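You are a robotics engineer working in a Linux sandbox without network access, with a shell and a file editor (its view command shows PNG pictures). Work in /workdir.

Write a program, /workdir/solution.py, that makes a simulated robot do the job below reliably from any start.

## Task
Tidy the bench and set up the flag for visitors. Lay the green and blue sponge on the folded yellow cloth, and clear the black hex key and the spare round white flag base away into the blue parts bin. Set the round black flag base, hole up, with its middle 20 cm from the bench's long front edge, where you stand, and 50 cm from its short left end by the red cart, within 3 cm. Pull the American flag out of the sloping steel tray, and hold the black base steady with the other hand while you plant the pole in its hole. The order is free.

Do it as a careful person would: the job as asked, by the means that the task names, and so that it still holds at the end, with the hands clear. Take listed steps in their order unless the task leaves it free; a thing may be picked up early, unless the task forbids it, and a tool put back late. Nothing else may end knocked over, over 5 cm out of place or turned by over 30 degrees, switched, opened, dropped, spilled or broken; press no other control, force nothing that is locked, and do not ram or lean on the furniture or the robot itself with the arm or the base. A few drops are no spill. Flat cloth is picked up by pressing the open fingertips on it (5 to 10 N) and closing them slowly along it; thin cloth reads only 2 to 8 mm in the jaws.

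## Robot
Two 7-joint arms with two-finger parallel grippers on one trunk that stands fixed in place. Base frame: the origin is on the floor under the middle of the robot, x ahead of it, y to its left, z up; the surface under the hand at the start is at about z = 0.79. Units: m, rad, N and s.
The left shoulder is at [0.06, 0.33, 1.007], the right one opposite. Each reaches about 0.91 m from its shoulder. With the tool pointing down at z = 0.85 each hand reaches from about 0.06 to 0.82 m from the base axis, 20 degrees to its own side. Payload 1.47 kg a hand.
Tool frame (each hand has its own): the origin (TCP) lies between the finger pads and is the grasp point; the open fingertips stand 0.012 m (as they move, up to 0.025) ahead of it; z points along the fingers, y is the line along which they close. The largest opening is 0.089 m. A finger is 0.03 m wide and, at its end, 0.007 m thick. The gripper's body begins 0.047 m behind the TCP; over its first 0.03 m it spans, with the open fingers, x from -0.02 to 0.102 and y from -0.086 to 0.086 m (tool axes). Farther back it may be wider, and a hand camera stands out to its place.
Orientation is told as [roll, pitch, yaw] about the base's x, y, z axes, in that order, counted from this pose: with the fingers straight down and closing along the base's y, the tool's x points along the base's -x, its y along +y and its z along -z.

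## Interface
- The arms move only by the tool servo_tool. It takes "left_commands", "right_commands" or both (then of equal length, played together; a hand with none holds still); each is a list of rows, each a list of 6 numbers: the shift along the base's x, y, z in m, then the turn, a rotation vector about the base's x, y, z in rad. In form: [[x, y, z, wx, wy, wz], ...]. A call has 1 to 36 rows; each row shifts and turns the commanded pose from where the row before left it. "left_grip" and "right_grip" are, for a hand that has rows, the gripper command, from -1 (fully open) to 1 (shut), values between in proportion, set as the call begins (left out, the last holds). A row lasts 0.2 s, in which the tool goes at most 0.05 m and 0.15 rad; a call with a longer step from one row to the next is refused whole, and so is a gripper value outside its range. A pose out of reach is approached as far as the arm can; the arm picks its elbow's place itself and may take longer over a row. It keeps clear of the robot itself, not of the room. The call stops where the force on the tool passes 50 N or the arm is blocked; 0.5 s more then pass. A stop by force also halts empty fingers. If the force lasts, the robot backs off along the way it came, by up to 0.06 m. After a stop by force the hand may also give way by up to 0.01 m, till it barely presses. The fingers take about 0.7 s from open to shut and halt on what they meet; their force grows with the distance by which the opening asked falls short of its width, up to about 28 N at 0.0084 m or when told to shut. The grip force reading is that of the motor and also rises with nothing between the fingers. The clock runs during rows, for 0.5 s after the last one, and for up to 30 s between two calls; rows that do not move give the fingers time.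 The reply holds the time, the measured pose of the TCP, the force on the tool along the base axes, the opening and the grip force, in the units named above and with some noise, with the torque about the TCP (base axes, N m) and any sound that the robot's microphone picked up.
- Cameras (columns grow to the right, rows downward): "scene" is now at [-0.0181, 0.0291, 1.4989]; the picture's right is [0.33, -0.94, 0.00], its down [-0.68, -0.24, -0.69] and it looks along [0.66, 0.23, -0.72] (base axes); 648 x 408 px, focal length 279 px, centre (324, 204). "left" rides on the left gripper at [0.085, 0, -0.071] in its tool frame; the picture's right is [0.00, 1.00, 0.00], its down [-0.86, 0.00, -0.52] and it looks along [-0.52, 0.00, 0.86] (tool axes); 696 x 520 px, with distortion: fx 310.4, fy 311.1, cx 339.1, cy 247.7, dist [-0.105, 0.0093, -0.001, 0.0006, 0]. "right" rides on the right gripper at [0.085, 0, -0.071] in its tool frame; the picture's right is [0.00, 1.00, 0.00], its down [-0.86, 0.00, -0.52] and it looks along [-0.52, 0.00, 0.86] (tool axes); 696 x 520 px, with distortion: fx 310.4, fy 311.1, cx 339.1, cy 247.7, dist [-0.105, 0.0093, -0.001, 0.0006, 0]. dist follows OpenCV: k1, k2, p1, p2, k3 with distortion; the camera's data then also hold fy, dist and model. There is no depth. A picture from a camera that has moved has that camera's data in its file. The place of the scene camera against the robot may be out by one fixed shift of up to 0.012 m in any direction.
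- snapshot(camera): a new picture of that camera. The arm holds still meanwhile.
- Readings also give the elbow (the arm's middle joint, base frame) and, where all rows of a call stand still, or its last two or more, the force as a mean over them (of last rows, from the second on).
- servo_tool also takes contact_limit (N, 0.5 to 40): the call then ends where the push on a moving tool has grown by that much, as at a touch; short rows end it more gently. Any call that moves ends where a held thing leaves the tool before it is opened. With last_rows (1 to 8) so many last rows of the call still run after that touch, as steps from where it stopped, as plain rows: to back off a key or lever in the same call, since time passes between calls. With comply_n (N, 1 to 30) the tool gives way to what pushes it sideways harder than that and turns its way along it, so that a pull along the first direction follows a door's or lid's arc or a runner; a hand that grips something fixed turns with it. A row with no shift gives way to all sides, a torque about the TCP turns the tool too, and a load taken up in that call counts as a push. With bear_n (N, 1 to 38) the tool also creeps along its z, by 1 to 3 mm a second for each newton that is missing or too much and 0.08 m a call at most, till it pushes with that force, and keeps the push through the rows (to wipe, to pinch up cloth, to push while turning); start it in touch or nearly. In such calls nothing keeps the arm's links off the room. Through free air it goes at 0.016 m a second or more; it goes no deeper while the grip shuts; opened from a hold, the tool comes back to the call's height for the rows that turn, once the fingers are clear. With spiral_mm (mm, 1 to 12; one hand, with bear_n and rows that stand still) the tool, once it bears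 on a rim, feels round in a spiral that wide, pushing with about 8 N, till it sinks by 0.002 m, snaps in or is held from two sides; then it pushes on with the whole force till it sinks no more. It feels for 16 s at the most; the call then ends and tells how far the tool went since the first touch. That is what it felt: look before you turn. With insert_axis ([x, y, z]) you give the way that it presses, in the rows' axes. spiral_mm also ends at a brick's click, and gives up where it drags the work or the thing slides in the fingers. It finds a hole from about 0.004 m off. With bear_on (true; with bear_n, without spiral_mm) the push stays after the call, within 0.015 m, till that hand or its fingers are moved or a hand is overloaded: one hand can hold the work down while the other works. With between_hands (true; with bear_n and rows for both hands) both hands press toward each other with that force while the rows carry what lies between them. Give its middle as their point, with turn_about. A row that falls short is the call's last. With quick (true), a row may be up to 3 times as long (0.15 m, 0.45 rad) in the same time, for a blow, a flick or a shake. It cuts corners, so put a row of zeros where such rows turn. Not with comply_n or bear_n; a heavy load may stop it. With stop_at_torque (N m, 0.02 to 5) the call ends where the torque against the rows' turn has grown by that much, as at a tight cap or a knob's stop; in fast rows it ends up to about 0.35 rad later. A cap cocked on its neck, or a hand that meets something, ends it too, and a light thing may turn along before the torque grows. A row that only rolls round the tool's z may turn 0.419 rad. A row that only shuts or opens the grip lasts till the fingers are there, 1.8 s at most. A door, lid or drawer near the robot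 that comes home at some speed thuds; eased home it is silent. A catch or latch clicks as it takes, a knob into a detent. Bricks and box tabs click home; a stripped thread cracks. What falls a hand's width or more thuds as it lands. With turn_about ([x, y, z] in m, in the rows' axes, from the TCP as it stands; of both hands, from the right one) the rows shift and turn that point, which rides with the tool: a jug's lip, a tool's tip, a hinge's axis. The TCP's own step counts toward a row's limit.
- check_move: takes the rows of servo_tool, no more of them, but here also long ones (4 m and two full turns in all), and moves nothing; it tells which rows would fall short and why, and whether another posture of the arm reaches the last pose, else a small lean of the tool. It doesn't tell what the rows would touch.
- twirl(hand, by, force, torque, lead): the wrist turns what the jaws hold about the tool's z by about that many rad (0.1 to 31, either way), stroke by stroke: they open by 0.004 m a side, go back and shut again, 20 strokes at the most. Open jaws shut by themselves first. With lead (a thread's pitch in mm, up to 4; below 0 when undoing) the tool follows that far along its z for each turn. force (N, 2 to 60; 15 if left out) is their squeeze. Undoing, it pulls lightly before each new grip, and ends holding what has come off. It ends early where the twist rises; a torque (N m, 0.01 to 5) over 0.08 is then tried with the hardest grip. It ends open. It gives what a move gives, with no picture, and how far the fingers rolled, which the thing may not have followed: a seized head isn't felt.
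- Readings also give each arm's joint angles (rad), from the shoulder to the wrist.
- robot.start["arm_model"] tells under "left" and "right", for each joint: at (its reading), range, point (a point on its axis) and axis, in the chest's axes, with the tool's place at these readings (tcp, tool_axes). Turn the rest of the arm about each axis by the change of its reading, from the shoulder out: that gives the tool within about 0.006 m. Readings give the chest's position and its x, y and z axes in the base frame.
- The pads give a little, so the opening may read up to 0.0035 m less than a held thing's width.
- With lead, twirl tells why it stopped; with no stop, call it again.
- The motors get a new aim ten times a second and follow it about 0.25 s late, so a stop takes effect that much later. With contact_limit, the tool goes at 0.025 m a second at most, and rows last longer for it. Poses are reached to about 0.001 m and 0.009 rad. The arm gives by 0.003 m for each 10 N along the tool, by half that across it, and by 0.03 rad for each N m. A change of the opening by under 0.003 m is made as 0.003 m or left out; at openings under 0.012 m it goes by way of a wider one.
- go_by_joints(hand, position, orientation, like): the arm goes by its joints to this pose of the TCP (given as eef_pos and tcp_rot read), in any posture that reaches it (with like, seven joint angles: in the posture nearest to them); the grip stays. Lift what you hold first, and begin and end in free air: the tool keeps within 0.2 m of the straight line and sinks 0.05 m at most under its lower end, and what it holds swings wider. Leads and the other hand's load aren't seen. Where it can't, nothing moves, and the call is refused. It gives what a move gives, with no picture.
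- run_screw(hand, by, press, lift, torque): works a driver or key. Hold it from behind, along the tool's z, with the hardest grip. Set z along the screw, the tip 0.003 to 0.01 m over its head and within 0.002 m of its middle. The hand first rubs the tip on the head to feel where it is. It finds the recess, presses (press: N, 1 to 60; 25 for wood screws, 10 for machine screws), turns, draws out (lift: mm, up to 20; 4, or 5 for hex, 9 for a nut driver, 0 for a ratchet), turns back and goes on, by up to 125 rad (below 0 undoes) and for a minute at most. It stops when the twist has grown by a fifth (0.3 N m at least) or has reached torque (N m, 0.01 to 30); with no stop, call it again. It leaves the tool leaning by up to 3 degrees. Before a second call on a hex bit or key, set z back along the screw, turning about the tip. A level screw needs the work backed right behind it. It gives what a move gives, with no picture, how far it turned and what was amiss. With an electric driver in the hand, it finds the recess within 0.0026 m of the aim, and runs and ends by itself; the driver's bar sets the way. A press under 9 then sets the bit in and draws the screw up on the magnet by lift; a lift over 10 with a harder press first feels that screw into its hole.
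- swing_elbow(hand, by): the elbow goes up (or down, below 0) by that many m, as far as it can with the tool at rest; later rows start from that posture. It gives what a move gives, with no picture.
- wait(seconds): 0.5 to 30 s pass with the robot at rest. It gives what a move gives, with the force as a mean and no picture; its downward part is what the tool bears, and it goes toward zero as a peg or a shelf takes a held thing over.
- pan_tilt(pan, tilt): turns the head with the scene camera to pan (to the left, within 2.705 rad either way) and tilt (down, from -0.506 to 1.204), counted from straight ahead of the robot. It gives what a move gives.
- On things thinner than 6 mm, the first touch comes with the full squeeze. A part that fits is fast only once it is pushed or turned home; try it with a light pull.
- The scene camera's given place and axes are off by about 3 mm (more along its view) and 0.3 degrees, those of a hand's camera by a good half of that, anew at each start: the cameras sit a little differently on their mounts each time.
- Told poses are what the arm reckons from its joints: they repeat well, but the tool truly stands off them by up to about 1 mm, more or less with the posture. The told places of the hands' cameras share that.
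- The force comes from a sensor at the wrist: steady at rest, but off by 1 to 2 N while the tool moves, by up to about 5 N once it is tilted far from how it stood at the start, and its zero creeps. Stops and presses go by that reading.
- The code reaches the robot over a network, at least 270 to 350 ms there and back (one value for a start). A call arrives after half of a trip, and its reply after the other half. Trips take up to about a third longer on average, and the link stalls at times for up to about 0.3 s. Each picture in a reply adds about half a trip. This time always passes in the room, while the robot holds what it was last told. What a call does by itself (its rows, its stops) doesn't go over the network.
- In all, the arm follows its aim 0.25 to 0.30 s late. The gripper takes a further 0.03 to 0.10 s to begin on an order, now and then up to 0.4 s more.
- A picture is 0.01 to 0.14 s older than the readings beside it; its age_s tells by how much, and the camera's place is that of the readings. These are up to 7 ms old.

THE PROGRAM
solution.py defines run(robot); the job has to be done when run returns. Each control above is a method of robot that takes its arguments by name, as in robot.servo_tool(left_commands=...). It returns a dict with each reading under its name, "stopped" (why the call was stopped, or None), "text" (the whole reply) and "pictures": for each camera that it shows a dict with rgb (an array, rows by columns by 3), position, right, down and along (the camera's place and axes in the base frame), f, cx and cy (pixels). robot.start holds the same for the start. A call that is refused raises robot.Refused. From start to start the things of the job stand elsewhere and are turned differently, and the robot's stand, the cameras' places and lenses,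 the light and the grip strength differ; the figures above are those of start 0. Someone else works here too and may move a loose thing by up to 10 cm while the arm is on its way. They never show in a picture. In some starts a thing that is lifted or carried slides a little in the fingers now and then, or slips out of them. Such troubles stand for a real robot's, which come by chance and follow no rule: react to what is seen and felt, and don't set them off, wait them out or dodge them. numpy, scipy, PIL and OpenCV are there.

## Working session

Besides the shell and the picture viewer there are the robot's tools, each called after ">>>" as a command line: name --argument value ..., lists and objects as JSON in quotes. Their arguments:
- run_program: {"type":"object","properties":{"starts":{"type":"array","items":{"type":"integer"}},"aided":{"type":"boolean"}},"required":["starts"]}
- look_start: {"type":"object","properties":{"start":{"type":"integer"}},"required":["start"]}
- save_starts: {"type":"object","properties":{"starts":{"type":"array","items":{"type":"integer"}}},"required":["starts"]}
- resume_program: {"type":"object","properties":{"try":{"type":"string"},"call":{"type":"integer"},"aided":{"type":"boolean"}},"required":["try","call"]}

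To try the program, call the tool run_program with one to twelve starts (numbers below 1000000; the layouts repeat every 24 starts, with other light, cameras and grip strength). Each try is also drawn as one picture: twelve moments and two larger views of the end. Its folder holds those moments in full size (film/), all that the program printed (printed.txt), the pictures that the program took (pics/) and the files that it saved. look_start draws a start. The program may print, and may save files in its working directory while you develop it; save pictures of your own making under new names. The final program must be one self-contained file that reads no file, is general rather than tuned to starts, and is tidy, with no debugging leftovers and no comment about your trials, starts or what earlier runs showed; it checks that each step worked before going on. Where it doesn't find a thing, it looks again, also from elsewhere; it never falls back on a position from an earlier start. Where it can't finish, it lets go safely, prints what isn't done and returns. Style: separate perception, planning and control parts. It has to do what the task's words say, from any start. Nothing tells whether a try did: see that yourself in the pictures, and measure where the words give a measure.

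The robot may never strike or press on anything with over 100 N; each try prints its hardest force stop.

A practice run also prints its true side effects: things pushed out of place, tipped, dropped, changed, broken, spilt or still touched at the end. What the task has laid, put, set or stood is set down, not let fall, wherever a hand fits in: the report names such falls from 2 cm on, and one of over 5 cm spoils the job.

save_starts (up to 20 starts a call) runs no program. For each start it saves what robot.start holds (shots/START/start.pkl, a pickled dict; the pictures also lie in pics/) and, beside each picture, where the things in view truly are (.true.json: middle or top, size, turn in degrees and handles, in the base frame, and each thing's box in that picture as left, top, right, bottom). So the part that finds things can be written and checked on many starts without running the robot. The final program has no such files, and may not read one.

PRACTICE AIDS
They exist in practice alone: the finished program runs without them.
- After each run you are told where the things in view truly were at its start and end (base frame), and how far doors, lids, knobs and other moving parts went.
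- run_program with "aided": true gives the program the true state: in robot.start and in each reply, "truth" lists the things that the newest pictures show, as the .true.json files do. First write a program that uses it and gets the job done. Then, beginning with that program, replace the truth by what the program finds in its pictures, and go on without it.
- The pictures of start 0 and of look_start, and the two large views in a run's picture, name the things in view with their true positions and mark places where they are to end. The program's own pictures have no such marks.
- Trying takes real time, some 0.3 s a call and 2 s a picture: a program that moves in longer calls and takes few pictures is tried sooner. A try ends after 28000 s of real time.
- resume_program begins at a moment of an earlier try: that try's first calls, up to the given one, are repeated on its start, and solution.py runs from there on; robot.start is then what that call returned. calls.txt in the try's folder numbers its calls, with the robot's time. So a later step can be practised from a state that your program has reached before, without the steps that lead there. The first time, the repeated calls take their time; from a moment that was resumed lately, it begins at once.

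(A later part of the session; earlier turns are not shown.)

```bash
cd /workdir; ls; ls dev src runs | head -120; wc -l src/*; cat dev/exp8.py
```

```text
dev
pics
runs
shots
solution.py
src
start0
dev:
base.py
build.py
cam.py
devlog.py
ed.py
exp1.py
exp2.py
exp3.py
exp4.py
exp5.py
exp6.py
exp7.py
exp8.py
fake.py
kin.py
mont.py
overlay.py
reg.py
reg2.py
reg2all.sh
regall.sh
replay.py
show.py
sum.py
t_gap.py
t_pole.py
t_survey.py
test_plan.py
test_start.py

runs:
002_start0
003_start0
004_start0
004_start1
005_start1
006_start0
007_start0
008_start0
009_start0
010_start0
011_start0
012_start0
013_start0
014_start0
015_start0
016_start0
017_start0
018_start1
018_start2
018_start3
018_start4
018_start5
018_start6
019_start0
019_start10
019_start11
019_start7
019_start8
019_start9
020_start2
021_start2
022_start10
022_start11
022_start3
022_start4
022_start8
022_start9

src:
p1_shapes.py
p2_perception.py
p3_planning.py
p4_control.py
p5_job.py
   226 src/p1_shapes.py
   618 src/p2_perception.py
   554 src/p3_planning.py
   122 src/p4_control.py
   570 src/p5_job.py
  2090 total
def run(robot):
    job = dev_resume(robot, Job, 3)
    b = job.body
    def look():
        b.picture("left"); t = DEV["truth"].get("flag"); dev_log("flag", t, DEV["truth"].get("flag cloth"), b.pose("left")[0], b.pose("left")[1][:, 2])
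    look(); b.picture("scene")
```

```bash
cd /workdir; cat src/p1_shapes.py src/p3_planning.py
```

```text
"""Tidy the bench and plant the flag with a two-armed robot.

The parts, in order: shapes (sizes of the things, the furniture and the hands), perception
(pictures to places), planning (places to arm postures and paths), control (guarded moves)
and the job itself. Lengths are in m, angles in rad, forces in N, all in the base frame.
"""
import copy
import heapq
import itertools
from dataclasses import dataclass, field, replace

import cv2
import numpy as np
from scipy.spatial import ConvexHull
from scipy.spatial.transform import Rotation

# ======================================================================================
# Shapes
# ======================================================================================

BENCH_Z = 0.79
BENCH_DEPTH, BENCH_LENGTH = 0.76, 1.38
EDGE_TRIM = 0.004
GOAL_ON_BENCH = (0.20 + EDGE_TRIM, -0.50 - EDGE_TRIM)

SPONGE = (0.089, 0.060, 0.032)
CLOTH = (0.123, 0.123, 0.018)
BIN = (0.150, 0.100, 0.065)
BLOCK = (0.055, 0.075, 0.027)
SCALE = (0.215, 0.165, 0.022)
PIN_HEIGHT = 0.105
KEY_LONG, KEY_SHORT, KEY_THICK = 0.0925, 0.0335, 0.005
DISC_RADIUS, DISC_THICK = 0.036, 0.005
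BOSS_RADIUS, BOSS_HEIGHT = 0.009, 0.032
HOLE_DEPTH = 0.025
POLE_LENGTH, POLE_BARE, POLE_RADIUS = 0.278, 0.151, 0.0025
POLE_GRIP = 0.10
FULL_OPENING = 0.089

UP = np.array([0.0, 0.0, 1.0])
TOOL_DOWN = np.diag([-1.0, 1.0, -1.0])
SIDES = ("left", "right")
HOMES = {"sponge": "cloth", "key": "bin", "white": "bin", "black": None}
SUPPORTS = {"cloth": (CLOTH[2],), "bin": (0.004, 0.014, 0.024)}


def unit(v):
    v = np.asarray(v, float)
    return v / np.linalg.norm(v, axis=-1, keepdims=True)


def turn(vector):
    return Rotation.from_rotvec(vector).as_matrix()


def turn_between(start, end):
    """Rotation vector that takes the axes `start` to the axes `end`."""
    return Rotation.from_matrix(end @ np.swapaxes(start, -1, -2)).as_rotvec()


def align(a, b):
    """Shortest rotation that takes the direction a to the direction b."""
    axis = np.cross(a, b)
    size = np.linalg.norm(axis)
    return turn(axis / size * np.arctan2(size, a @ b)) if size > 1e-9 else np.eye(3)


def heading(angle):
    return np.array([np.cos(angle), np.sin(angle), 0.0])


def wrap(angle, period=2 * np.pi):
    return (angle + period / 2) % period - period / 2


def tool_axes(yaw, pitch=0.0, roll=0.0):
    """Fingers down, the camera behind them along the heading yaw; pitch swings them ahead."""
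    return turn(UP * yaw) @ turn([0, -pitch, 0]) @ turn([roll, 0, 0]) @ TOOL_DOWN


def box(xs, ys, zs):
    return np.array(list(itertools.product(xs, ys, zs)), float)


def block(size):
    return box((-size[0] / 2, size[0] / 2), (-size[1] / 2, size[1] / 2), (0, size[2]))


def ring(radius, z, count=12):
    a = np.arange(count) * 2 * np.pi / count
    return np.c_[radius * np.cos(a), radius * np.sin(a), np.full(count, z)]


def half_spaces(points):
    return np.unique(ConvexHull(points).equations.round(5), axis=0)


@dataclass
class Place:
    """Where a thing lies: the point under its middle, its turn, and how well it was seen."""
    point: np.ndarray
    yaw: float = 0.0
    quality: float = 1.0
    form: object = None

    def to_base(self, local):
        return np.asarray(local, float) @ turn(UP * self.yaw).T + self.point

    def to_local(self, points):
        return (np.asarray(points, float) - self.point) @ turn(UP * self.yaw)

    def distance(self, other):
        return float(np.linalg.norm((self.point - other.point)[:2]))


@dataclass
class Pole:
    """The flag's pole: its bare end, and the direction from there to the flag."""
    tip: np.ndarray
    axis: np.ndarray

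    def at(self, distance):
        return self.tip + np.multiply.outer(distance, self.axis)

    def out_of(self, point, axes):
        """The pole, given in a tool's frame, in the base frame."""
        return Pole(axes @ self.tip + point, axes @ self.axis)

    def into(self, point, axes):
        return Pole((self.tip - point) @ axes, self.axis @ axes)

    def spheres(self):
        along = np.linspace(0.004, POLE_LENGTH, 24)
        return np.c_[self.at(along), np.where(along > POLE_BARE, 0.012, 0.004)]


# Convex parts in each thing's own frame. The bin's low front wall is at its +x end.
BIN_WALLS = [box((-0.075, 0.075), (0.045, 0.050), (0, BIN[2])),
             box((-0.075, 0.075), (-0.050, -0.045), (0, BIN[2])),
             box((-0.075, -0.061), (-0.050, 0.050), (0, BIN[2])),
             box((0.069, 0.075), (-0.050, 0.050), (0, 0.035))]
BASE_PARTS = [np.vstack([ring(DISC_RADIUS, 0), ring(DISC_RADIUS, DISC_THICK + 0.002)]),
              np.vstack([ring(0.013, DISC_THICK, 8), ring(BOSS_RADIUS, BOSS_HEIGHT, 8)])]
PARTS = {"sponge": [block(SPONGE)], "cloth": [block(CLOTH)], "bin": BIN_WALLS,
         "white": BASE_PARTS, "black": BASE_PARTS, "scale": [block(SCALE)],
         "block": [block(BLOCK), box((0.006, 0.028), (-0.036, 0.036), (0, PIN_HEIGHT))]}

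# Fixed furniture in the bench's frame: the origin is its front left corner, x runs from
# the front edge to the back and y to the left, so the top lies at negative y.
TRAY = [np.vstack([box((0.440, 0.78), (-0.285,), (0, 0.205)),
                   box((0.440, 0.78), (0.135,), (0, 0.095))]),
        np.array([(x, y, z + dz) for dz in (0, 0.038) for x, y, z in (
            (0.441, -0.27, 0.143), (0.443, -0.317, 0.156), (0.487, -0.375, 0.171),
            (0.71, -0.44, 0.190), (0.78, -0.39, 0.176), (0.78, -0.27, 0.143))])]
SURROUNDS = [box((0.50, 0.78), (-0.2, 0.135), (0, 0.25)),
             box((0.35, 0.85), (0.0, 0.45), (0, 0.06)),
             box((0.35, 0.78), (-1.20, -0.88), (0, 0.13)),
             box((0.22, 0.78), (-1.45, -1.17), (0, 0.33))]
OVER_TRAY = box((0.43, 0.58), (-0.33, -0.08), (0.14, 0.46))
TRAY_TOP_CORNER, TRAY_NORMAL = (0.48, -0.275, 0.155), (0.0, 0.259, 0.966)

# The robot's own stand and head, in the base frame.
TRUNK = [box((-0.15, 0.17), (-0.45, 0.45), (0.0, 0.76)), box((-0.10, 0.06), (-0.07, 0.11), (0.7, 1.58)),
         box((-0.01, 0.13), (0.26, 0.40), (0.7, 0.88)), box((-0.01, 0.13), (-0.40, -0.26), (0.7, 0.88))]


def parts_of(name, place, margin=0.0):
    """The convex parts of a thing where it lies, each widened by the margin."""
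    if name == "sponge":
        parts = [block(place.form)]
    elif name == "key":
        half, thick = KEY_LONG / 2, KEY_THICK / 2
        parts = [box((-half, half), (-thick, thick), (0, KEY_THICK)),
                 box((half - thick, half + thick), (0, place.form * KEY_SHORT), (0, KEY_THICK))]
    else:
        parts = PARTS[name]
    if margin:
        parts = [(part[:, None] + ring(margin, 0, 4)).reshape(-1, 3) for part in parts]
    return [place.to_base(part) for part in parts]


def flag_parts(pole, ahead):
    """The convex parts of the standing flag, whose cloth hangs to the left of the heading `ahead`."""
    stick = (pole.at(np.array([0, POLE_LENGTH]))[:, None] + ring(0.005, 0, 4)).reshape(-1, 3)
    fly = [pole.at(height) + 0.12 * heading(ahead + angle) for height in (0.09, 0.2) for angle in (0, 0.65, 1.3)]
    return [stick, np.vstack([pole.at(np.array([POLE_BARE, POLE_LENGTH])), fly])]


def fingertip(opening):
    """How far the fingertips stand ahead of the TCP."""
    return float(np.interp(opening, (0, 0.022, 0.044, 0.067, 0.089),
                           (0.0245, 0.0252, 0.0235, 0.0194, 0.0123)))


def finger_spheres(opening):
    tip, half = fingertip(opening), opening / 2
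    spheres = []
    for s in (-1, 1):
        spheres += [(x, s * (half + 0.003), tip - 0.004, 0.004) for x in (-0.011, 0, 0.011)]
        spheres += [(x, s * (half + 0.006), tip - back, 0.007)
                    for x in (-0.008, 0.008) for back in (0.015, 0.030)]
    return np.array(spheres)


def palm_spheres(opening):
    """Links, body, camera and flange of a hand, as rows of x, y, z and radius."""
    tip = fingertip(opening)
    joint = np.array([opening / 2 + 0.009, tip - 0.044])
    knuckle = np.array([np.interp(opening, (0, 0.044, 0.089), (0.045, 0.064, 0.078)),
                        tip - np.interp(opening, (0, 0.044, 0.089), (0.064, 0.071, 0.077))])
    links = [joint + t * (knuckle - joint) for t in (0, 0.33, 0.67, 1)]
    spheres = [(0, s * y, z, 0.009) for s in (-1, 1) for y, z in links]
    spheres += [(x, y, -0.058, 0.012) for x in (-0.009, 0.019) for y in np.linspace(-0.04, 0.04, 5)]
    spheres += [(0.004, y, -0.078, 0.029) for y in (-0.026, 0, 0.026)]
    spheres += [(0.001, y, z, r) for y in (-0.014, 0.014) for z, r in ((-0.105, 0.035), (-0.135, 0.038))]
    spheres += [(0, 0, -0.175, 0.044), (0, 0.046, -0.162, 0.013), (0, -0.046, -0.162, 0.013),
                (-0.042, 0, -0.091, 0.018), (-0.042, 0, -0.108, 0.018),
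                (0.055, 0, -0.107, 0.009), (0.091, 0, -0.080, 0.019)]
    return np.array(spheres)


def carry(spheres, point, axes):
    """Spheres given in a tool's frame, in the base frame."""
    return np.c_[spheres[:, :3] @ axes.T + point, spheres[:, 3]]


# ======================================================================================
# Planning
# ======================================================================================

FULL_STRETCH = 0.722


class Arm:
    """Kinematics of one arm, for many postures at once."""

    def __init__(self, start, side):
        model = start["arm_model"][side]
        chest, axes = np.array(start["chest position"]), np.array(start["chest axes"])
        self.side = side
        self.rest = np.array(model["at"])
        self.low, self.high = np.array(model["range"]).T
        self.points = np.array(model["point"]) @ axes + chest
        self.axes = unit(np.array(model["axis"]) @ axes)
        self.cross = np.cross(np.eye(3), self.axes[:, None, :])
        self.tcp = np.array(model["tcp"]) @ axes + chest
        self.tool = Rotation.from_matrix((np.array(model["tool_axes"]) @ axes).T).as_matrix()
        self.shoulder, upper, elbow, wrist = self.points[1:5]
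        forearm = self.axes[4] * np.sign(self.axes[4] @ (elbow - wrist))
        flange = self.tcp + self.tool[:, 2] * ((wrist - self.tcp) @ self.tool[:, 2])
        hull = [(1, (self.shoulder + upper) / 2, 0.115), (2, upper, 0.08), (2, elbow, 0.115)]
        hull += [(3, wrist + forearm * d, r) for d, r in
                 ((0.30, 0.10), (0.24, 0.07), (0.18, 0.06), (0.12, 0.065), (0.06, 0.08))]
        hull += [(4, wrist, 0.088), (5, (wrist + flange) / 2 + self.tool[:, 2] * 0.02, 0.062),
                 (5, flange, 0.055), (5, flange + self.tool[:, 2] * 0.04, 0.047)]
        self.hull_links, self.hull_points, self.hull_radii = (np.array(part) for part in zip(*hull))

    def links(self, q):
        rotation, shift = np.tile(np.eye(3), (len(q), 1, 1)), np.zeros((len(q), 3))
        rotations, shifts = [], []
        for i, k in enumerate(self.cross):
            angle = (q[:, i] - self.rest[i])[:, None, None]
            joint = np.eye(3) + np.sin(angle) * k + (1 - np.cos(angle)) * (k @ k)
            shift = shift + np.einsum("nij,nj->ni", rotation, self.points[i] - joint @ self.points[i])
            rotation = rotation @ joint
            rotations.append(rotation)
            shifts.append(shift)
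        return np.stack(rotations, 1), np.stack(shifts, 1)

    def pose(self, q):
        rotations, shifts = self.links(np.atleast_2d(q))
        return rotations[:, 6] @ self.tcp + shifts[:, 6], rotations[:, 6] @ self.tool

    def jacobian(self, q):
        rotations, shifts = self.links(q)
        point = rotations[:, 6] @ self.tcp + shifts[:, 6]
        axes = np.einsum("nkij,kj->nki", rotations, self.axes)
        pivots = np.einsum("nkij,kj->nki", rotations, self.points) + shifts
        columns = np.concatenate([np.cross(axes, point[:, None] - pivots), axes], 2)
        return point, rotations[:, 6] @ self.tool, columns.transpose(0, 2, 1)

    def spheres(self, q):
        rotations, shifts = self.links(np.atleast_2d(q))
        centres = np.einsum("nkij,kj->nki", rotations[:, self.hull_links], self.hull_points)
        centres += shifts[:, self.hull_links]
        return np.concatenate([centres, np.broadcast_to(self.hull_radii[:, None], (*centres.shape[:2], 1))], 2)

    def solve(self, points, axes, seeds, steps=12, free_roll=False):
        """Postures near the seeds that reach the poses, and which of them do."""
        q = np.array(seeds, float)
        for _ in range(steps):
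            point, rotation, jacobian = self.jacobian(q)
            error = np.c_[points - point, turn_between(rotation, axes)]
            damped = jacobian @ jacobian.transpose(0, 2, 1) + 2e-4 * np.eye(6)
            change = np.einsum("nji,nj->ni", jacobian, np.linalg.solve(damped, error[..., None])[..., 0])
            q += change * np.minimum(1, 0.35 / (np.abs(change).max(1, keepdims=True) + 1e-9))
            q[:, :6] = np.clip(q[:, :6], self.low[:6], self.high[:6])
        if free_roll:
            q[:, 6] = wrap(q[:, 6])
        inside = np.minimum(q - self.low, self.high - q).min(1) > 0.06
        return q, inside & (np.linalg.norm(error, axis=1) < 0.001)

    def seeds(self, points, axes, swivel):
        """Elbow-up postures that point toward the poses, the elbow swung aside by swivel."""
        to = points - self.shoulder
        q = np.tile([0.0, 0.2, -swivel, 1.5, 0.0, 1.1, 0.0], (len(points), 1))
        q[:, 0] = np.arctan2(to[:, 1], to[:, 0]) * self.axes[0, 2] + 0.7 * swivel
        _, rotation, jacobian = self.jacobian(q)
        tilt = np.array([align(a, b) for a, b in zip(rotation[:, :, 2], axes[:, :, 2])])
        roll = np.einsum("ni,ni->n", turn_between(tilt @ rotation, axes),
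                         np.einsum("nij,nj->ni", tilt, jacobian[:, 3:, 6]))
        q[:, 6] = roll
        return q

    def stretch(self, points, axes):
        """How far from the shoulder the wrist would be at these poses."""
        return np.linalg.norm(points - 0.247 * axes[..., 2] - self.shoulder, axis=-1)

    def strain(self, q):
        """Cost of postures near a joint's end, near a singularity or with the elbow swung far."""
        room = np.minimum(q - self.low, self.high - q)
        agility = np.linalg.svd(self.jacobian(q)[2], compute_uv=False)[:, -1]
        return (4 * np.maximum(0.35 - room, 0).sum(1) + 30 * np.maximum(0.07 - agility, 0)
                + 0.15 * np.abs(q[:, 2]) + 0.04 * np.abs(q[:, 4]) + 0.02 * np.abs(q[:, 6]))


class Room:
    """Obstacles: convex solids, as their half spaces, and spheres."""

    def __init__(self, solids, spheres):
        most = max(len(planes) for planes in solids)
        self.planes = np.array([np.resize(planes, (most, 4)) for planes in solids], np.float32)
        self.spheres = np.reshape(spheres, (-1, 4)).astype(np.float32)

    def gaps(self, spheres):
        """For each set of spheres, the least gap to any obstacle."""
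        gaps = []
        for chunk in np.array_split(spheres.astype(np.float32), 1 + len(spheres) // 100):
            centres = chunk[..., :3].reshape(-1, 3)
            heights = centres @ self.planes[..., :3].reshape(-1, 3).T + self.planes[..., 3].ravel()
< truncated lines 341-474 >
... unit((arm.shoulder - points) * (1, 1, 0))
        shifts = list(itertools.product((0.0, 0.07, 0.16, 0.3), (0.0, 0.1, 0.22)))
        targets = np.vstack([points + UP * rise + inward * pull for rise, pull in shifts])
        q, good = arm.solve(targets, np.tile(axes, (len(shifts), 1, 1)), np.tile(blends, (len(shifts), 1)), 20)
        return q[good]

    def search(nodes, margin):
        gaps = np.r_[ends, posture_gaps(arm, hand, room, nodes)] if len(nodes) else ends
        nodes = np.vstack([start, goal, nodes])
        usable = [i for i in range(1, len(nodes)) if i == 1 or gaps[i] > margin]
        weights = np.array([1, 1, 0.5, 0.8, 0.3, 0.4, 0.2])
        spans = np.linalg.norm((nodes[:, None] - nodes[None]) * weights, axis=2) + 0.3
        queue = [(spans[0, i] + spans[i, 1] * (i != 1), spans[0, i], i, (0,)) for i in usable]
        heapq.heapify(queue)
        reached = {0}
        for _ in range(600):
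            while queue and queue[0][2] in reached:
                heapq.heappop(queue)
            if not queue:
                break
            _, length, i, trail = heapq.heappop(queue)
            if not free(nodes[trail[-1]], nodes[i], gaps[trail[-1]], gaps[i], margin):
                continue
            if i == 1:
                return [nodes[k] for k in trail + (1,)]
            reached.add(i)
            for k in usable:
                if k not in reached:
                    cost = length + spans[i, k]
                    heapq.heappush(queue, (cost + spans[k, 1] * (k != 1), cost, k, trail + (i,)))
        return None

    if free(start, goal, *ends, 0.035):
        return [start, goal]
    for scatter, margin in ((0, 0.035), (0, 0.02), (0.35, 0.015)):
        path = search(waypoints(scatter), margin)
        if path:
            return path
    return None


def split_path(arm, path):
    """The same path in hops along which the tool keeps near a straight line."""
    hops = []
    for a, b in zip(path, path[1:]):
        points = arm.pose(np.linspace(a, b, 15))[0]
        stray = np.linalg.norm(points - np.linspace(points[0], points[-1], 15), axis=1).max()
        if stray > 0.12 or points[:, 2].min() < points[[0, -1], 2].min() - 0.03:
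            hops += split_path(arm, [a, (a + b) / 2, b])
        else:
            hops.append(b)
    return hops


def cheapest_way(costs, first, is_last):
    """The cheapest chain of neighbouring cells through a grid of costs; None if there is none."""
    open_cells = {cell: cost for cell, cost in np.ndenumerate(costs) if np.isfinite(cost) and cell != first}
    queue = [(0.0, (first,))]
    while queue:
        total, trail = heapq.heappop(queue)
        if len(trail) > 1 and is_last(trail[-1]):
            return trail[1:]
        for cell in itertools.product(*((i - 1, i, i + 1) for i in trail[-1])):
            if cell in open_cells:
                length = sum(a != b for a, b in zip(cell, trail[-1])) ** 0.5
                heapq.heappush(queue, (total + open_cells.pop(cell) + length, trail + (cell,)))
    return None


def low_route(arm, hand, room, bench, start, setting, floor):
    """Points and axes that take a load from the start to over a setting, round or over what stands between,
    close above the bench and away from its edges. At the height `floor` the load would rest on the bench."""
    (point, axes), cell, middle = start, 0.015, 7
    run, spin = (setting.point - point) * (1, 1, 0), turn_between(axes, setting.axes)
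    shares = np.linspace(0, 1, 2 + int(max(np.linalg.norm(run) / cell, np.linalg.norm(spin) / 0.1)))
    asides, rises = np.arange(-middle, middle + 1) * cell, np.arange(2, 10) * cell
    points = (np.r_[point[:2], floor] + shares[:, None, None, None] * run
              + asides[:, None, None] * np.cross(UP, unit(run + 1e-9)) + rises[:, None] * UP)
    turned = np.broadcast_to((turn(shares[:, None] * spin) @ axes)[:, None, None], (*points.shape, 3))
    gaps = hand.gaps(room, points.reshape(-1, 3), turned.reshape(-1, 3, 3), True).reshape(points.shape[:3])
    stretch = arm.stretch(points, turned)
    costs = (20 * rises + 2 * np.abs(asides[:, None]) + crowding(gaps, 0.025) + 3 * ~on_top(bench, points, 0.05)
             + 40 * np.maximum(stretch - 0.69, 0))
    tight = gaps < np.minimum(0.008, 0.15 * np.linalg.norm(points - point, axis=-1) - 0.002)
    costs[tight | (stretch > FULL_STRETCH)] = np.inf
    first = (0, middle, max(int(round((point[2] - floor - rises[0]) / cell)), -1))
    cells = cheapest_way(costs, first, lambda c: c[:2] == (len(shares) - 1, middle)
                         and points[c][2] > setting.point[2] + 0.025)
    return cells and (np.array([points[c] for c in cells]), np.array([turned[c] for c in cells]))


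def can_follow(arm, room, joints, points, axes):
    """Whether the arm, from a posture, can take its tool through these poses with its links in the clear."""
    postures = [joints]
    for point, turned in zip(points, axes):
        (posture,), (good,) = arm.solve(point[None], turned[None], postures[-1][None], 6)
        if not good:
            return False
        postures.append(posture)
    dev_log("route ends at", postures[-1].round(2))  #DEV
    return room.gaps(arm.spheres(np.array(postures))[:, 1:]).min() > 0


def way_up(hand, room, point, axes, height):
    """The shift that raises a hand by a height, slanting where something is over or beside it."""
    ways = height * (UP + np.vstack([np.zeros(3), ring(0.7, 0, 8)]))
    gaps = np.min([hand.gaps(room, point + t * ways, np.tile(axes, (len(ways), 1, 1)), True) - 0.01 * t
                   for t in (0.2, 0.4, 0.7, 1)], 0)
    return ways[np.argmax(np.minimum(gaps, 0.003))]


def pinch(spot, floor, yaw, pitch, roll, width, opening):
    """The pose that shuts the fingertips on `spot`, their lowest corner at the height `floor`."""
    axes = tool_axes(yaw, pitch, roll)
    corners = np.vstack([box((-0.015, 0.015), (-w / 2 - 0.006, w / 2 + 0.006), (fingertip(w),))
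                         for w in (width, opening)])
    anchor = axes @ (0.007 * np.clip(pitch / 0.3, -1, 1), 0, fingertip(width) - 0.005)
    return np.r_[spot[:2] - anchor[:2], floor - (corners @ axes.T)[:, 2].min()], axes


def ways_back(axes, rise):
    """Straight up, or at some cost slanting away as the hand leans."""
    lean = -axes[:, 2] * (1, 1, 0)
    return [(UP * rise, 0.0)] + ([((UP + 1.3 * lean) * rise, 0.1)] if np.linalg.norm(lean) > 0.15 else [])


def pinch_options(spots, floor, yaws, pitches, rolls, width, opening, stiffness=1.0):
    """Stances for each spot (with its cost) and each way of holding the hand."""
    options = []
    for (spot, cost), yaw, pitch, roll in itertools.product(spots, yaws, np.radians(pitches), np.radians(rolls)):
        point, axes = pinch(spot, floor, yaw, pitch, roll, width, opening)
        cost += stiffness * (1.2 * abs(pitch) + 0.5 * max(-pitch, 0) + 5 * abs(roll))
        options += [Stance(point, axes, back, cost + extra) for back, extra in ways_back(axes, 0.11)]
    return options


@dataclass
class Jaws:
    """The openings with which a thing is met, squeezed and let go, and the most that it reads when held."""
    meet: float
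    squeeze: float
    release: float
    widest: float


def jaws_for(name, place):
    if name == "sponge":
        width = place.form[1]
        return Jaws(width + 0.024, 0.55 * width, width + 0.016, width + 0.005)
    return Jaws(0.026, 0.0, 0.018, 0.009) if name == "key" else Jaws(0.05, 0.0, 0.04, 0.03)


def grasp_options(name, place):
    """The stances in which a thing can be taken."""
    z, opening = place.point[2], jaws_for(name, place).meet
    both_ways = (place.yaw, place.yaw + np.pi)
    if name == "sponge":
        length, width, height = place.form
        spots = [(place.to_base((s * length, 0, 0)), 2.5 * abs(s)) for s in (0, -0.17, 0.17)]
        return pinch_options(spots, z + max(0.003, height - 0.03), both_ways,
                             (0, 15, 30, 42, -15, -30, -42), (0, -9, 9, -18, 18), width - 0.01, opening)
    if name == "key":
        spots = [(place.to_base((s, 0, 0)), 20 * abs(s - 0.008)) for s in (0.008, -0.006, 0.02, -0.02)]
        return pinch_options(spots, z + 0.001, both_ways, (0, 22, 32, 42, -22, -32, -42), (0,), KEY_THICK, opening)
    return pinch_options([(place.point, 0.0)], z + 0.012, np.arange(24) * np.pi / 12,
                         (0, 12, 24, 36, -12, -24), (0,), 0.024, opening)


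def load_spheres(name, place):
    """Spheres that fill a thing where it lies."""
    if name == "sponge":
        size = np.array(place.form)
        radius = size.min() / 2
        axes = [np.linspace(-s / 2 + radius, s / 2 - radius, int(round(s / radius)) - 1) for s in size]
        local = box(*axes) + UP * size[2] / 2
    elif name == "key":
        radius = 0.004
        local = np.array([(a, 0, 0.003) for a in np.linspace(-1, 1, 8) * (KEY_LONG / 2 - 0.002)]
                         + [(KEY_LONG / 2, place.form * b, 0.003) for b in (0.016, KEY_SHORT - 0.003)])
    else:
        radius = 0.005
        local = ring(DISC_RADIUS - radius, 0.004, 12)
    return np.c_[place.to_base(local), np.full(len(local), radius)]


@dataclass
class Hold:
    """A thing in a hand: where it lay, and the pose in which it was taken."""
    name: str
    place: Place
    point: np.ndarray
    axes: np.ndarray

    def spheres(self):
        spheres = load_spheres(self.name, self.place)
        return np.c_[(spheres[:, :3] - self.point) @ self.axes, spheres[:, 3]]

    def setting_options(self, targets):
        """Stances that put the thing, as level as it lay, at each place (with its cost)."""
        options = []
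        for target, cost in targets:
            spin = turn(UP * (target.yaw - self.place.yaw))
            point = target.point + spin @ (self.point - self.place.point)
            options.append(Stance(point, spin @ self.axes, UP * 0.12, cost, target))
        return options


def spots_near(point, reach, cost):
    """The point itself, and at a cost others round it; each with every turn."""
    spots = [(point, 0.0)] + [(point + step, cost) for step in ring(reach, 0, 4)]
    return [(Place(spot, yaw), extra) for spot, extra in spots for yaw in np.arange(18) * np.pi / 9]


def spots_in_bin(name, bin_place):
    if name == "key":
        return [(Place(bin_place.to_base((0.004 + s, 0, z)), bin_place.yaw + flip), 40 * abs(s) + 60 * (z - 0.005))
                for s in (0, -0.006, 0.006) for z in (0.005, 0.011, 0.017, 0.04, 0.06) for flip in (0, np.pi)]
    return [(Place(bin_place.to_base((0.004 + s, 0, 0.012)), bin_place.yaw + yaw), 10 * abs(s))
            for s in (0, -0.015, 0.015) for yaw in np.arange(24) * np.pi / 12]


def clear_spots(bench, room, middle):
    """The roomiest spots on the bench near the given middle, each with every turn."""
    points = bench.to_base(box(np.arange(0.08, 0.36, 0.03), np.arange(-0.75, -0.2, 0.03), (0,)))
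    gaps = room.gaps(np.c_[points + UP * 0.004, np.zeros(len(points))][:, None])
    costs = 20 * np.maximum(0.11 - gaps, 0) + 3 * np.abs(points[:, 1]) + np.linalg.norm(points - middle, axis=1)
    return [(Place(points[i], yaw), costs[i]) for i in np.argsort(costs)[:6] for yaw in np.arange(12) * np.pi / 6]


def follow_thing(name, stance, before, after):
    """A stance carried along with the thing that it is meant for; None if that has moved far."""
    period = {"cloth": np.pi / 2, "white": 1e-6, "black": 1e-6}.get(name, np.pi)
    angle = wrap(after.yaw - before.yaw, period)
    if after.distance(before) > 0.014 or abs(angle) > 0.25:
        return None
    spin = turn(UP * angle * (name != "cloth"))
    return replace(stance, point=after.point + spin @ (stance.point - before.point), axes=spin @ stance.axes)


POLE_OPENING, BASE_OPENING = 0.034, 0.046
HOVER = 0.06


def pole_options(pole):
    """Stances that take the bare pole at a slant, the camera below the hand."""
    options = []
    for bearing, slant, (distance, cost) in itertools.product(np.radians(np.arange(-75, 46, 15)), (48, 56),
                                                              ((POLE_GRIP, 0.0), (POLE_GRIP + 0.012, 0.3))):
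        axes = align(UP, pole.axis) @ tool_axes(bearing, np.radians(slant))
        options.append(Stance(pole.at(distance) - 0.011 * axes[:, 2], axes, -0.07 * unit(axes[:, 2] * (1, 1, 0.5)),
                              cost + 0.6 * abs(bearing + 0.15) + 0.02 * (slant - 48)))
    return options


def steadying_options(place):
    """Stances that hold a base's boss from the side with the fingertips, leaving the hole free."""
    options = []
    for bearing in np.radians(np.arange(20, 171, 10)):
        point = place.point + UP * 0.047 - 0.003 * heading(bearing)
        options += [Stance(point, tool_axes(bearing, np.radians(47)), UP * 0.08 - reach * heading(bearing), cost, bearing)
                    for reach, cost in ((0.055, 0.0), (0.03, 0.5))]
    return options


def planting_options(held, axes, place, opposite):
    """Stances with the held pole upright on the floor of the base's hole, well apart from the other hand."""
    upright = align(axes @ held.axis, UP) @ axes
    upright = turn(-UP * np.arctan2(upright[1, 2], upright[0, 2])) @ upright
    options = []
    for apart in np.radians(np.arange(100, 151, 10)):
        turned = turn(UP * (opposite - apart)) @ upright
        point = place.point + UP * (BOSS_HEIGHT - HOLE_DEPTH) - turned @ held.tip
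        back = UP * (HOLE_DEPTH + HOVER) - 0.085 * heading(opposite - apart)
        options.append(Stance(point, turned, back, 1.5 * abs(apart - np.radians(120))))
    return options


class HoleGuess:
    """Where the hole may be, about a first estimate, given the spots at which the pole didn't go in."""

    def __init__(self, spread=0.001, play=0.0006):
        steps = np.arange(-20, 21) * 0.0002
        self.spots = box(steps, steps, (0,))[:, :2]
        self.odds = np.exp(-np.linalg.norm(self.spots, axis=1) / spread)
        self.play = play

    def rule_out(self, spot):
        self.odds *= 1 - 0.85 * np.exp(-(np.linalg.norm(self.spots - spot, axis=1) / self.play) ** 4)

    def best(self):
        side = int(np.sqrt(len(self.odds)))
        return self.spots[np.argmax(cv2.GaussianBlur(self.odds.reshape(side, side), (0, 0), 2))]


CAMERA_AT = np.array([0.085, 0.0, -0.071])


def viewing_options(target, distance, bearings, pitches, room):
    """Stances from which the hand's camera sees a point just past the fingertips; the first pitch is best."""
    sight = unit((-0.36, 0, 0.93))
    options = []
    for yaw, pitch, reach in itertools.product(bearings, np.radians(pitches), (1, 0.75)):
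        axes = tool_axes(yaw, pitch)
        point = target - axes @ (CAMERA_AT + sight * distance * reach)
        options.append(Stance(point, axes, np.zeros(3), 0.8 * abs(pitch - np.radians(pitches[0])) + 1 - reach))
    eyes = np.array([o.point + o.axes @ CAMERA_AT for o in options])
    return [o for o, hidden in zip(options, room.blocks(eyes, target + UP * 0.04)) if not hidden]
```

```bash
cd /workdir; sed -n 108,255p src/p3_planning.py
```

```text
    def gaps(self, spheres):
        """For each set of spheres, the least gap to any obstacle."""
        gaps = []
        for chunk in np.array_split(spheres.astype(np.float32), 1 + len(spheres) // 100):
            centres = chunk[..., :3].reshape(-1, 3)
            heights = centres @ self.planes[..., :3].reshape(-1, 3).T + self.planes[..., 3].ravel()
            nearest = heights.reshape(len(centres), len(self.planes), -1).max(2).min(1)
            if len(self.spheres):
                squares = ((centres ** 2).sum(1)[:, None] + (self.spheres[:, :3] ** 2).sum(1)
                           - 2 * centres @ self.spheres[:, :3].T)
                nearest = np.minimum(nearest, (np.sqrt(np.abs(squares)) - self.spheres[:, 3]).min(1))
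            gaps.append((nearest.reshape(chunk.shape[:2]) - chunk[..., 3]).min(1))
        return np.concatenate(gaps)

    def blocks(self, eyes, target):
        """Which lines of sight to the target an obstacle cuts."""
        along = np.linspace(0.1, 0.9, 25)[None, :, None]
        line = eyes[:, None] + along * (target - eyes[:, None])
        return self.gaps(np.concatenate([line, np.full((*line.shape[:2], 1), 0.004)], 2)) < 0


@dataclass
class Hand:
    """How a hand is set: its opening, and the spheres of what it holds in the tool's frame."""
    opening: float
    load: np.ndarray = field(default_factory=lambda: np.zeros((0, 4)))

    def spheres(self, points, axes):
        """The palm's spheres, the fingers' and the load's, at many poses."""
        def placed(local):
            centres = np.einsum("nij,kj->nki", axes, local[:, :3]) + points[:, None]
            return np.concatenate([centres, np.broadcast_to(local[:, 3:], (*centres.shape[:2], 1))], 2)
        return placed(palm_spheres(self.opening)), placed(np.vstack([finger_spheres(self.opening), self.load]))

    def gaps(self, room, points, axes, working=False):
        """Least gap at each pose. At work, the fingers and the load may be down on the bench."""
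        palm, ends = self.spheres(points, axes)
        everything = np.concatenate([palm, ends], 1)
        low = palm if working else everything
        return np.minimum(room.gaps(everything), (low[..., 2] - low[..., 3]).min(1) - BENCH_Z)


def whole_arm(arm, hand, joints, point, axes):
    """The spheres of an arm with its hand and load."""
    palm, ends = hand.spheres(point[None], axes[None])
    return np.vstack([arm.spheres(joints)[0], palm[0], ends[0]])


@dataclass
class Stance:
    """A working pose of a hand, the way back from it, and the posture at the end of that way."""
    point: np.ndarray
    axes: np.ndarray
    back: np.ndarray
    cost: float = 0.0
    target: object = None
    working_joints: np.ndarray = None
    joints: np.ndarray = None

    def is_like(self, other):
        return np.abs(self.axes - other.axes).max() < 0.12 and np.abs(self.point - other.point).max() < 0.012


def crowding(gaps, wanted):
    return 3 * (np.maximum(wanted - gaps, 0) / wanted) ** 2


def settle(arm, hand, room, options, thorough=False, keep=90):
    """The options that the arm can take without touching anything, the best first."""
    if not options:
        return []
    points, axes, backs, costs = (np.array([getattr(o, k) for o in options]) for k in ("point", "axes", "back", "cost"))
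    gaps = np.min([hand.gaps(room, points + t * backs, axes, True) for t in (0, 0.15, 0.3, 0.5, 0.75)], 0)
    gaps = np.minimum(gaps, hand.gaps(room, points + backs, axes) - 0.005)
    stretch = arm.stretch(points, axes)
    costs = costs + crowding(gaps, 0.02)
    usable = np.flatnonzero((gaps > 0.001) & (stretch < FULL_STRETCH))
    usable = usable[np.argsort((costs + 25 * np.maximum(stretch - 0.68, 0))[usable])]
    stances = []
    for first in range(0, min(len(usable), 4 * keep), keep):
        batch = usable[first:first + keep]
        swivels = (0.0, 0.7, -0.7, 1.4)
        index = np.tile(batch, len(swivels))
        seeds = np.vstack([arm.seeds(points[batch], axes[batch], swivel) for swivel in swivels])
        working, good = arm.solve(points[index], axes[index], seeds, 25, free_roll=True)
        index, working = index[good], working[good]
        if not len(index):
            continue
        middle, good = arm.solve(points[index] + backs[index] / 2, axes[index], working, 8)
        above, also = arm.solve(points[index] + backs[index], axes[index], middle, 8)
        link_gaps = np.min([room.gaps(arm.spheres(q)[:, 1:]) for q in (working, middle, above)], 0)
        total = costs[index] + np.maximum(arm.strain(working), arm.strain(above)) + crowding(link_gaps, 0.03)
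        for k in np.flatnonzero(good & also & (link_gaps > 0)):
            stances.append(replace(options[index[k]], cost=total[k], working_joints=working[k], joints=above[k]))
        if stances and not thorough and min(s.cost for s in stances) < costs[batch].max() + 0.5:
            break
    return sorted(stances, key=lambda stance: stance.cost)


def distinct(stances):
    """The first of each group of stances that are much alike."""
    kept = []
    for stance in stances:
        if not any(stance.is_like(other) for other in kept):
            kept.append(stance)
    return kept


def parking_joints(arm):
    """A posture in which the hand waits high up, out to its own side."""
    outward = np.sign(arm.shoulder[1])
    points = np.array([arm.shoulder + (0.27, 0.24 * outward, 0.15)])
    axes = tool_axes(np.pi + 0.7 * outward)[None]
    return arm.solve(points, axes, arm.seeds(points, axes, 0.0), 30, free_roll=True)[0][0]


def posture_gaps(arm, hand, room, q):
    links = arm.spheres(q)[:, 1:]
    link_gaps = np.minimum(room.gaps(links), (links[..., 2] - links[..., 3]).min(1) - BENCH_Z)
    return np.minimum(link_gaps + 0.01, hand.gaps(room, *arm.pose(q)))


def find_path(arm, hand, room, start, goal):
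    """Postures from start to goal between which the joints may run straight; None if there are none."""
    ends = posture_gaps(arm, hand, room, np.array([start, goal]))

    def free(a, b, gap_a, gap_b, margin):
        count = 3 + int(np.abs(b - a).max() / 0.025)
        q = np.linspace(a, b, count)
        points = arm.pose(q)[0]
        run = np.r_[0, np.cumsum(np.linalg.norm(np.diff(points, axis=0), axis=1))]
        wanted = np.minimum(margin, np.minimum(gap_a - 0.003 + 0.1 * run, gap_b - 0.003 + 0.1 * run[::-1]))
        return bool(np.all(posture_gaps(arm, hand, room, q) >= wanted))

    def waypoints(scatter):
        blends = np.linspace(start, goal, 5)
        if scatter:
            blends = np.repeat(blends, 3, 0) + np.random.default_rng(0).normal(0, scatter, (15, 7))
        points, axes = arm.pose(blends)
        inward = unit((arm.shoulder - points) * (1, 1, 0))
        shifts = list(itertools.product((0.0, 0.07, 0.16, 0.3), (0.0, 0.1, 0.22)))
        targets = np.vstack([points + UP * rise + inward * pull for rise, pull in shifts])
        q, good = arm.solve(targets, np.tile(axes, (len(shifts), 1, 1)), np.tile(blends, (len(shifts), 1)), 20)
        return q[good]

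    def search(nodes, margin):
        gaps = np.r_[ends, posture_gaps(arm, hand, room, nodes)] if len(nodes) else ends
```

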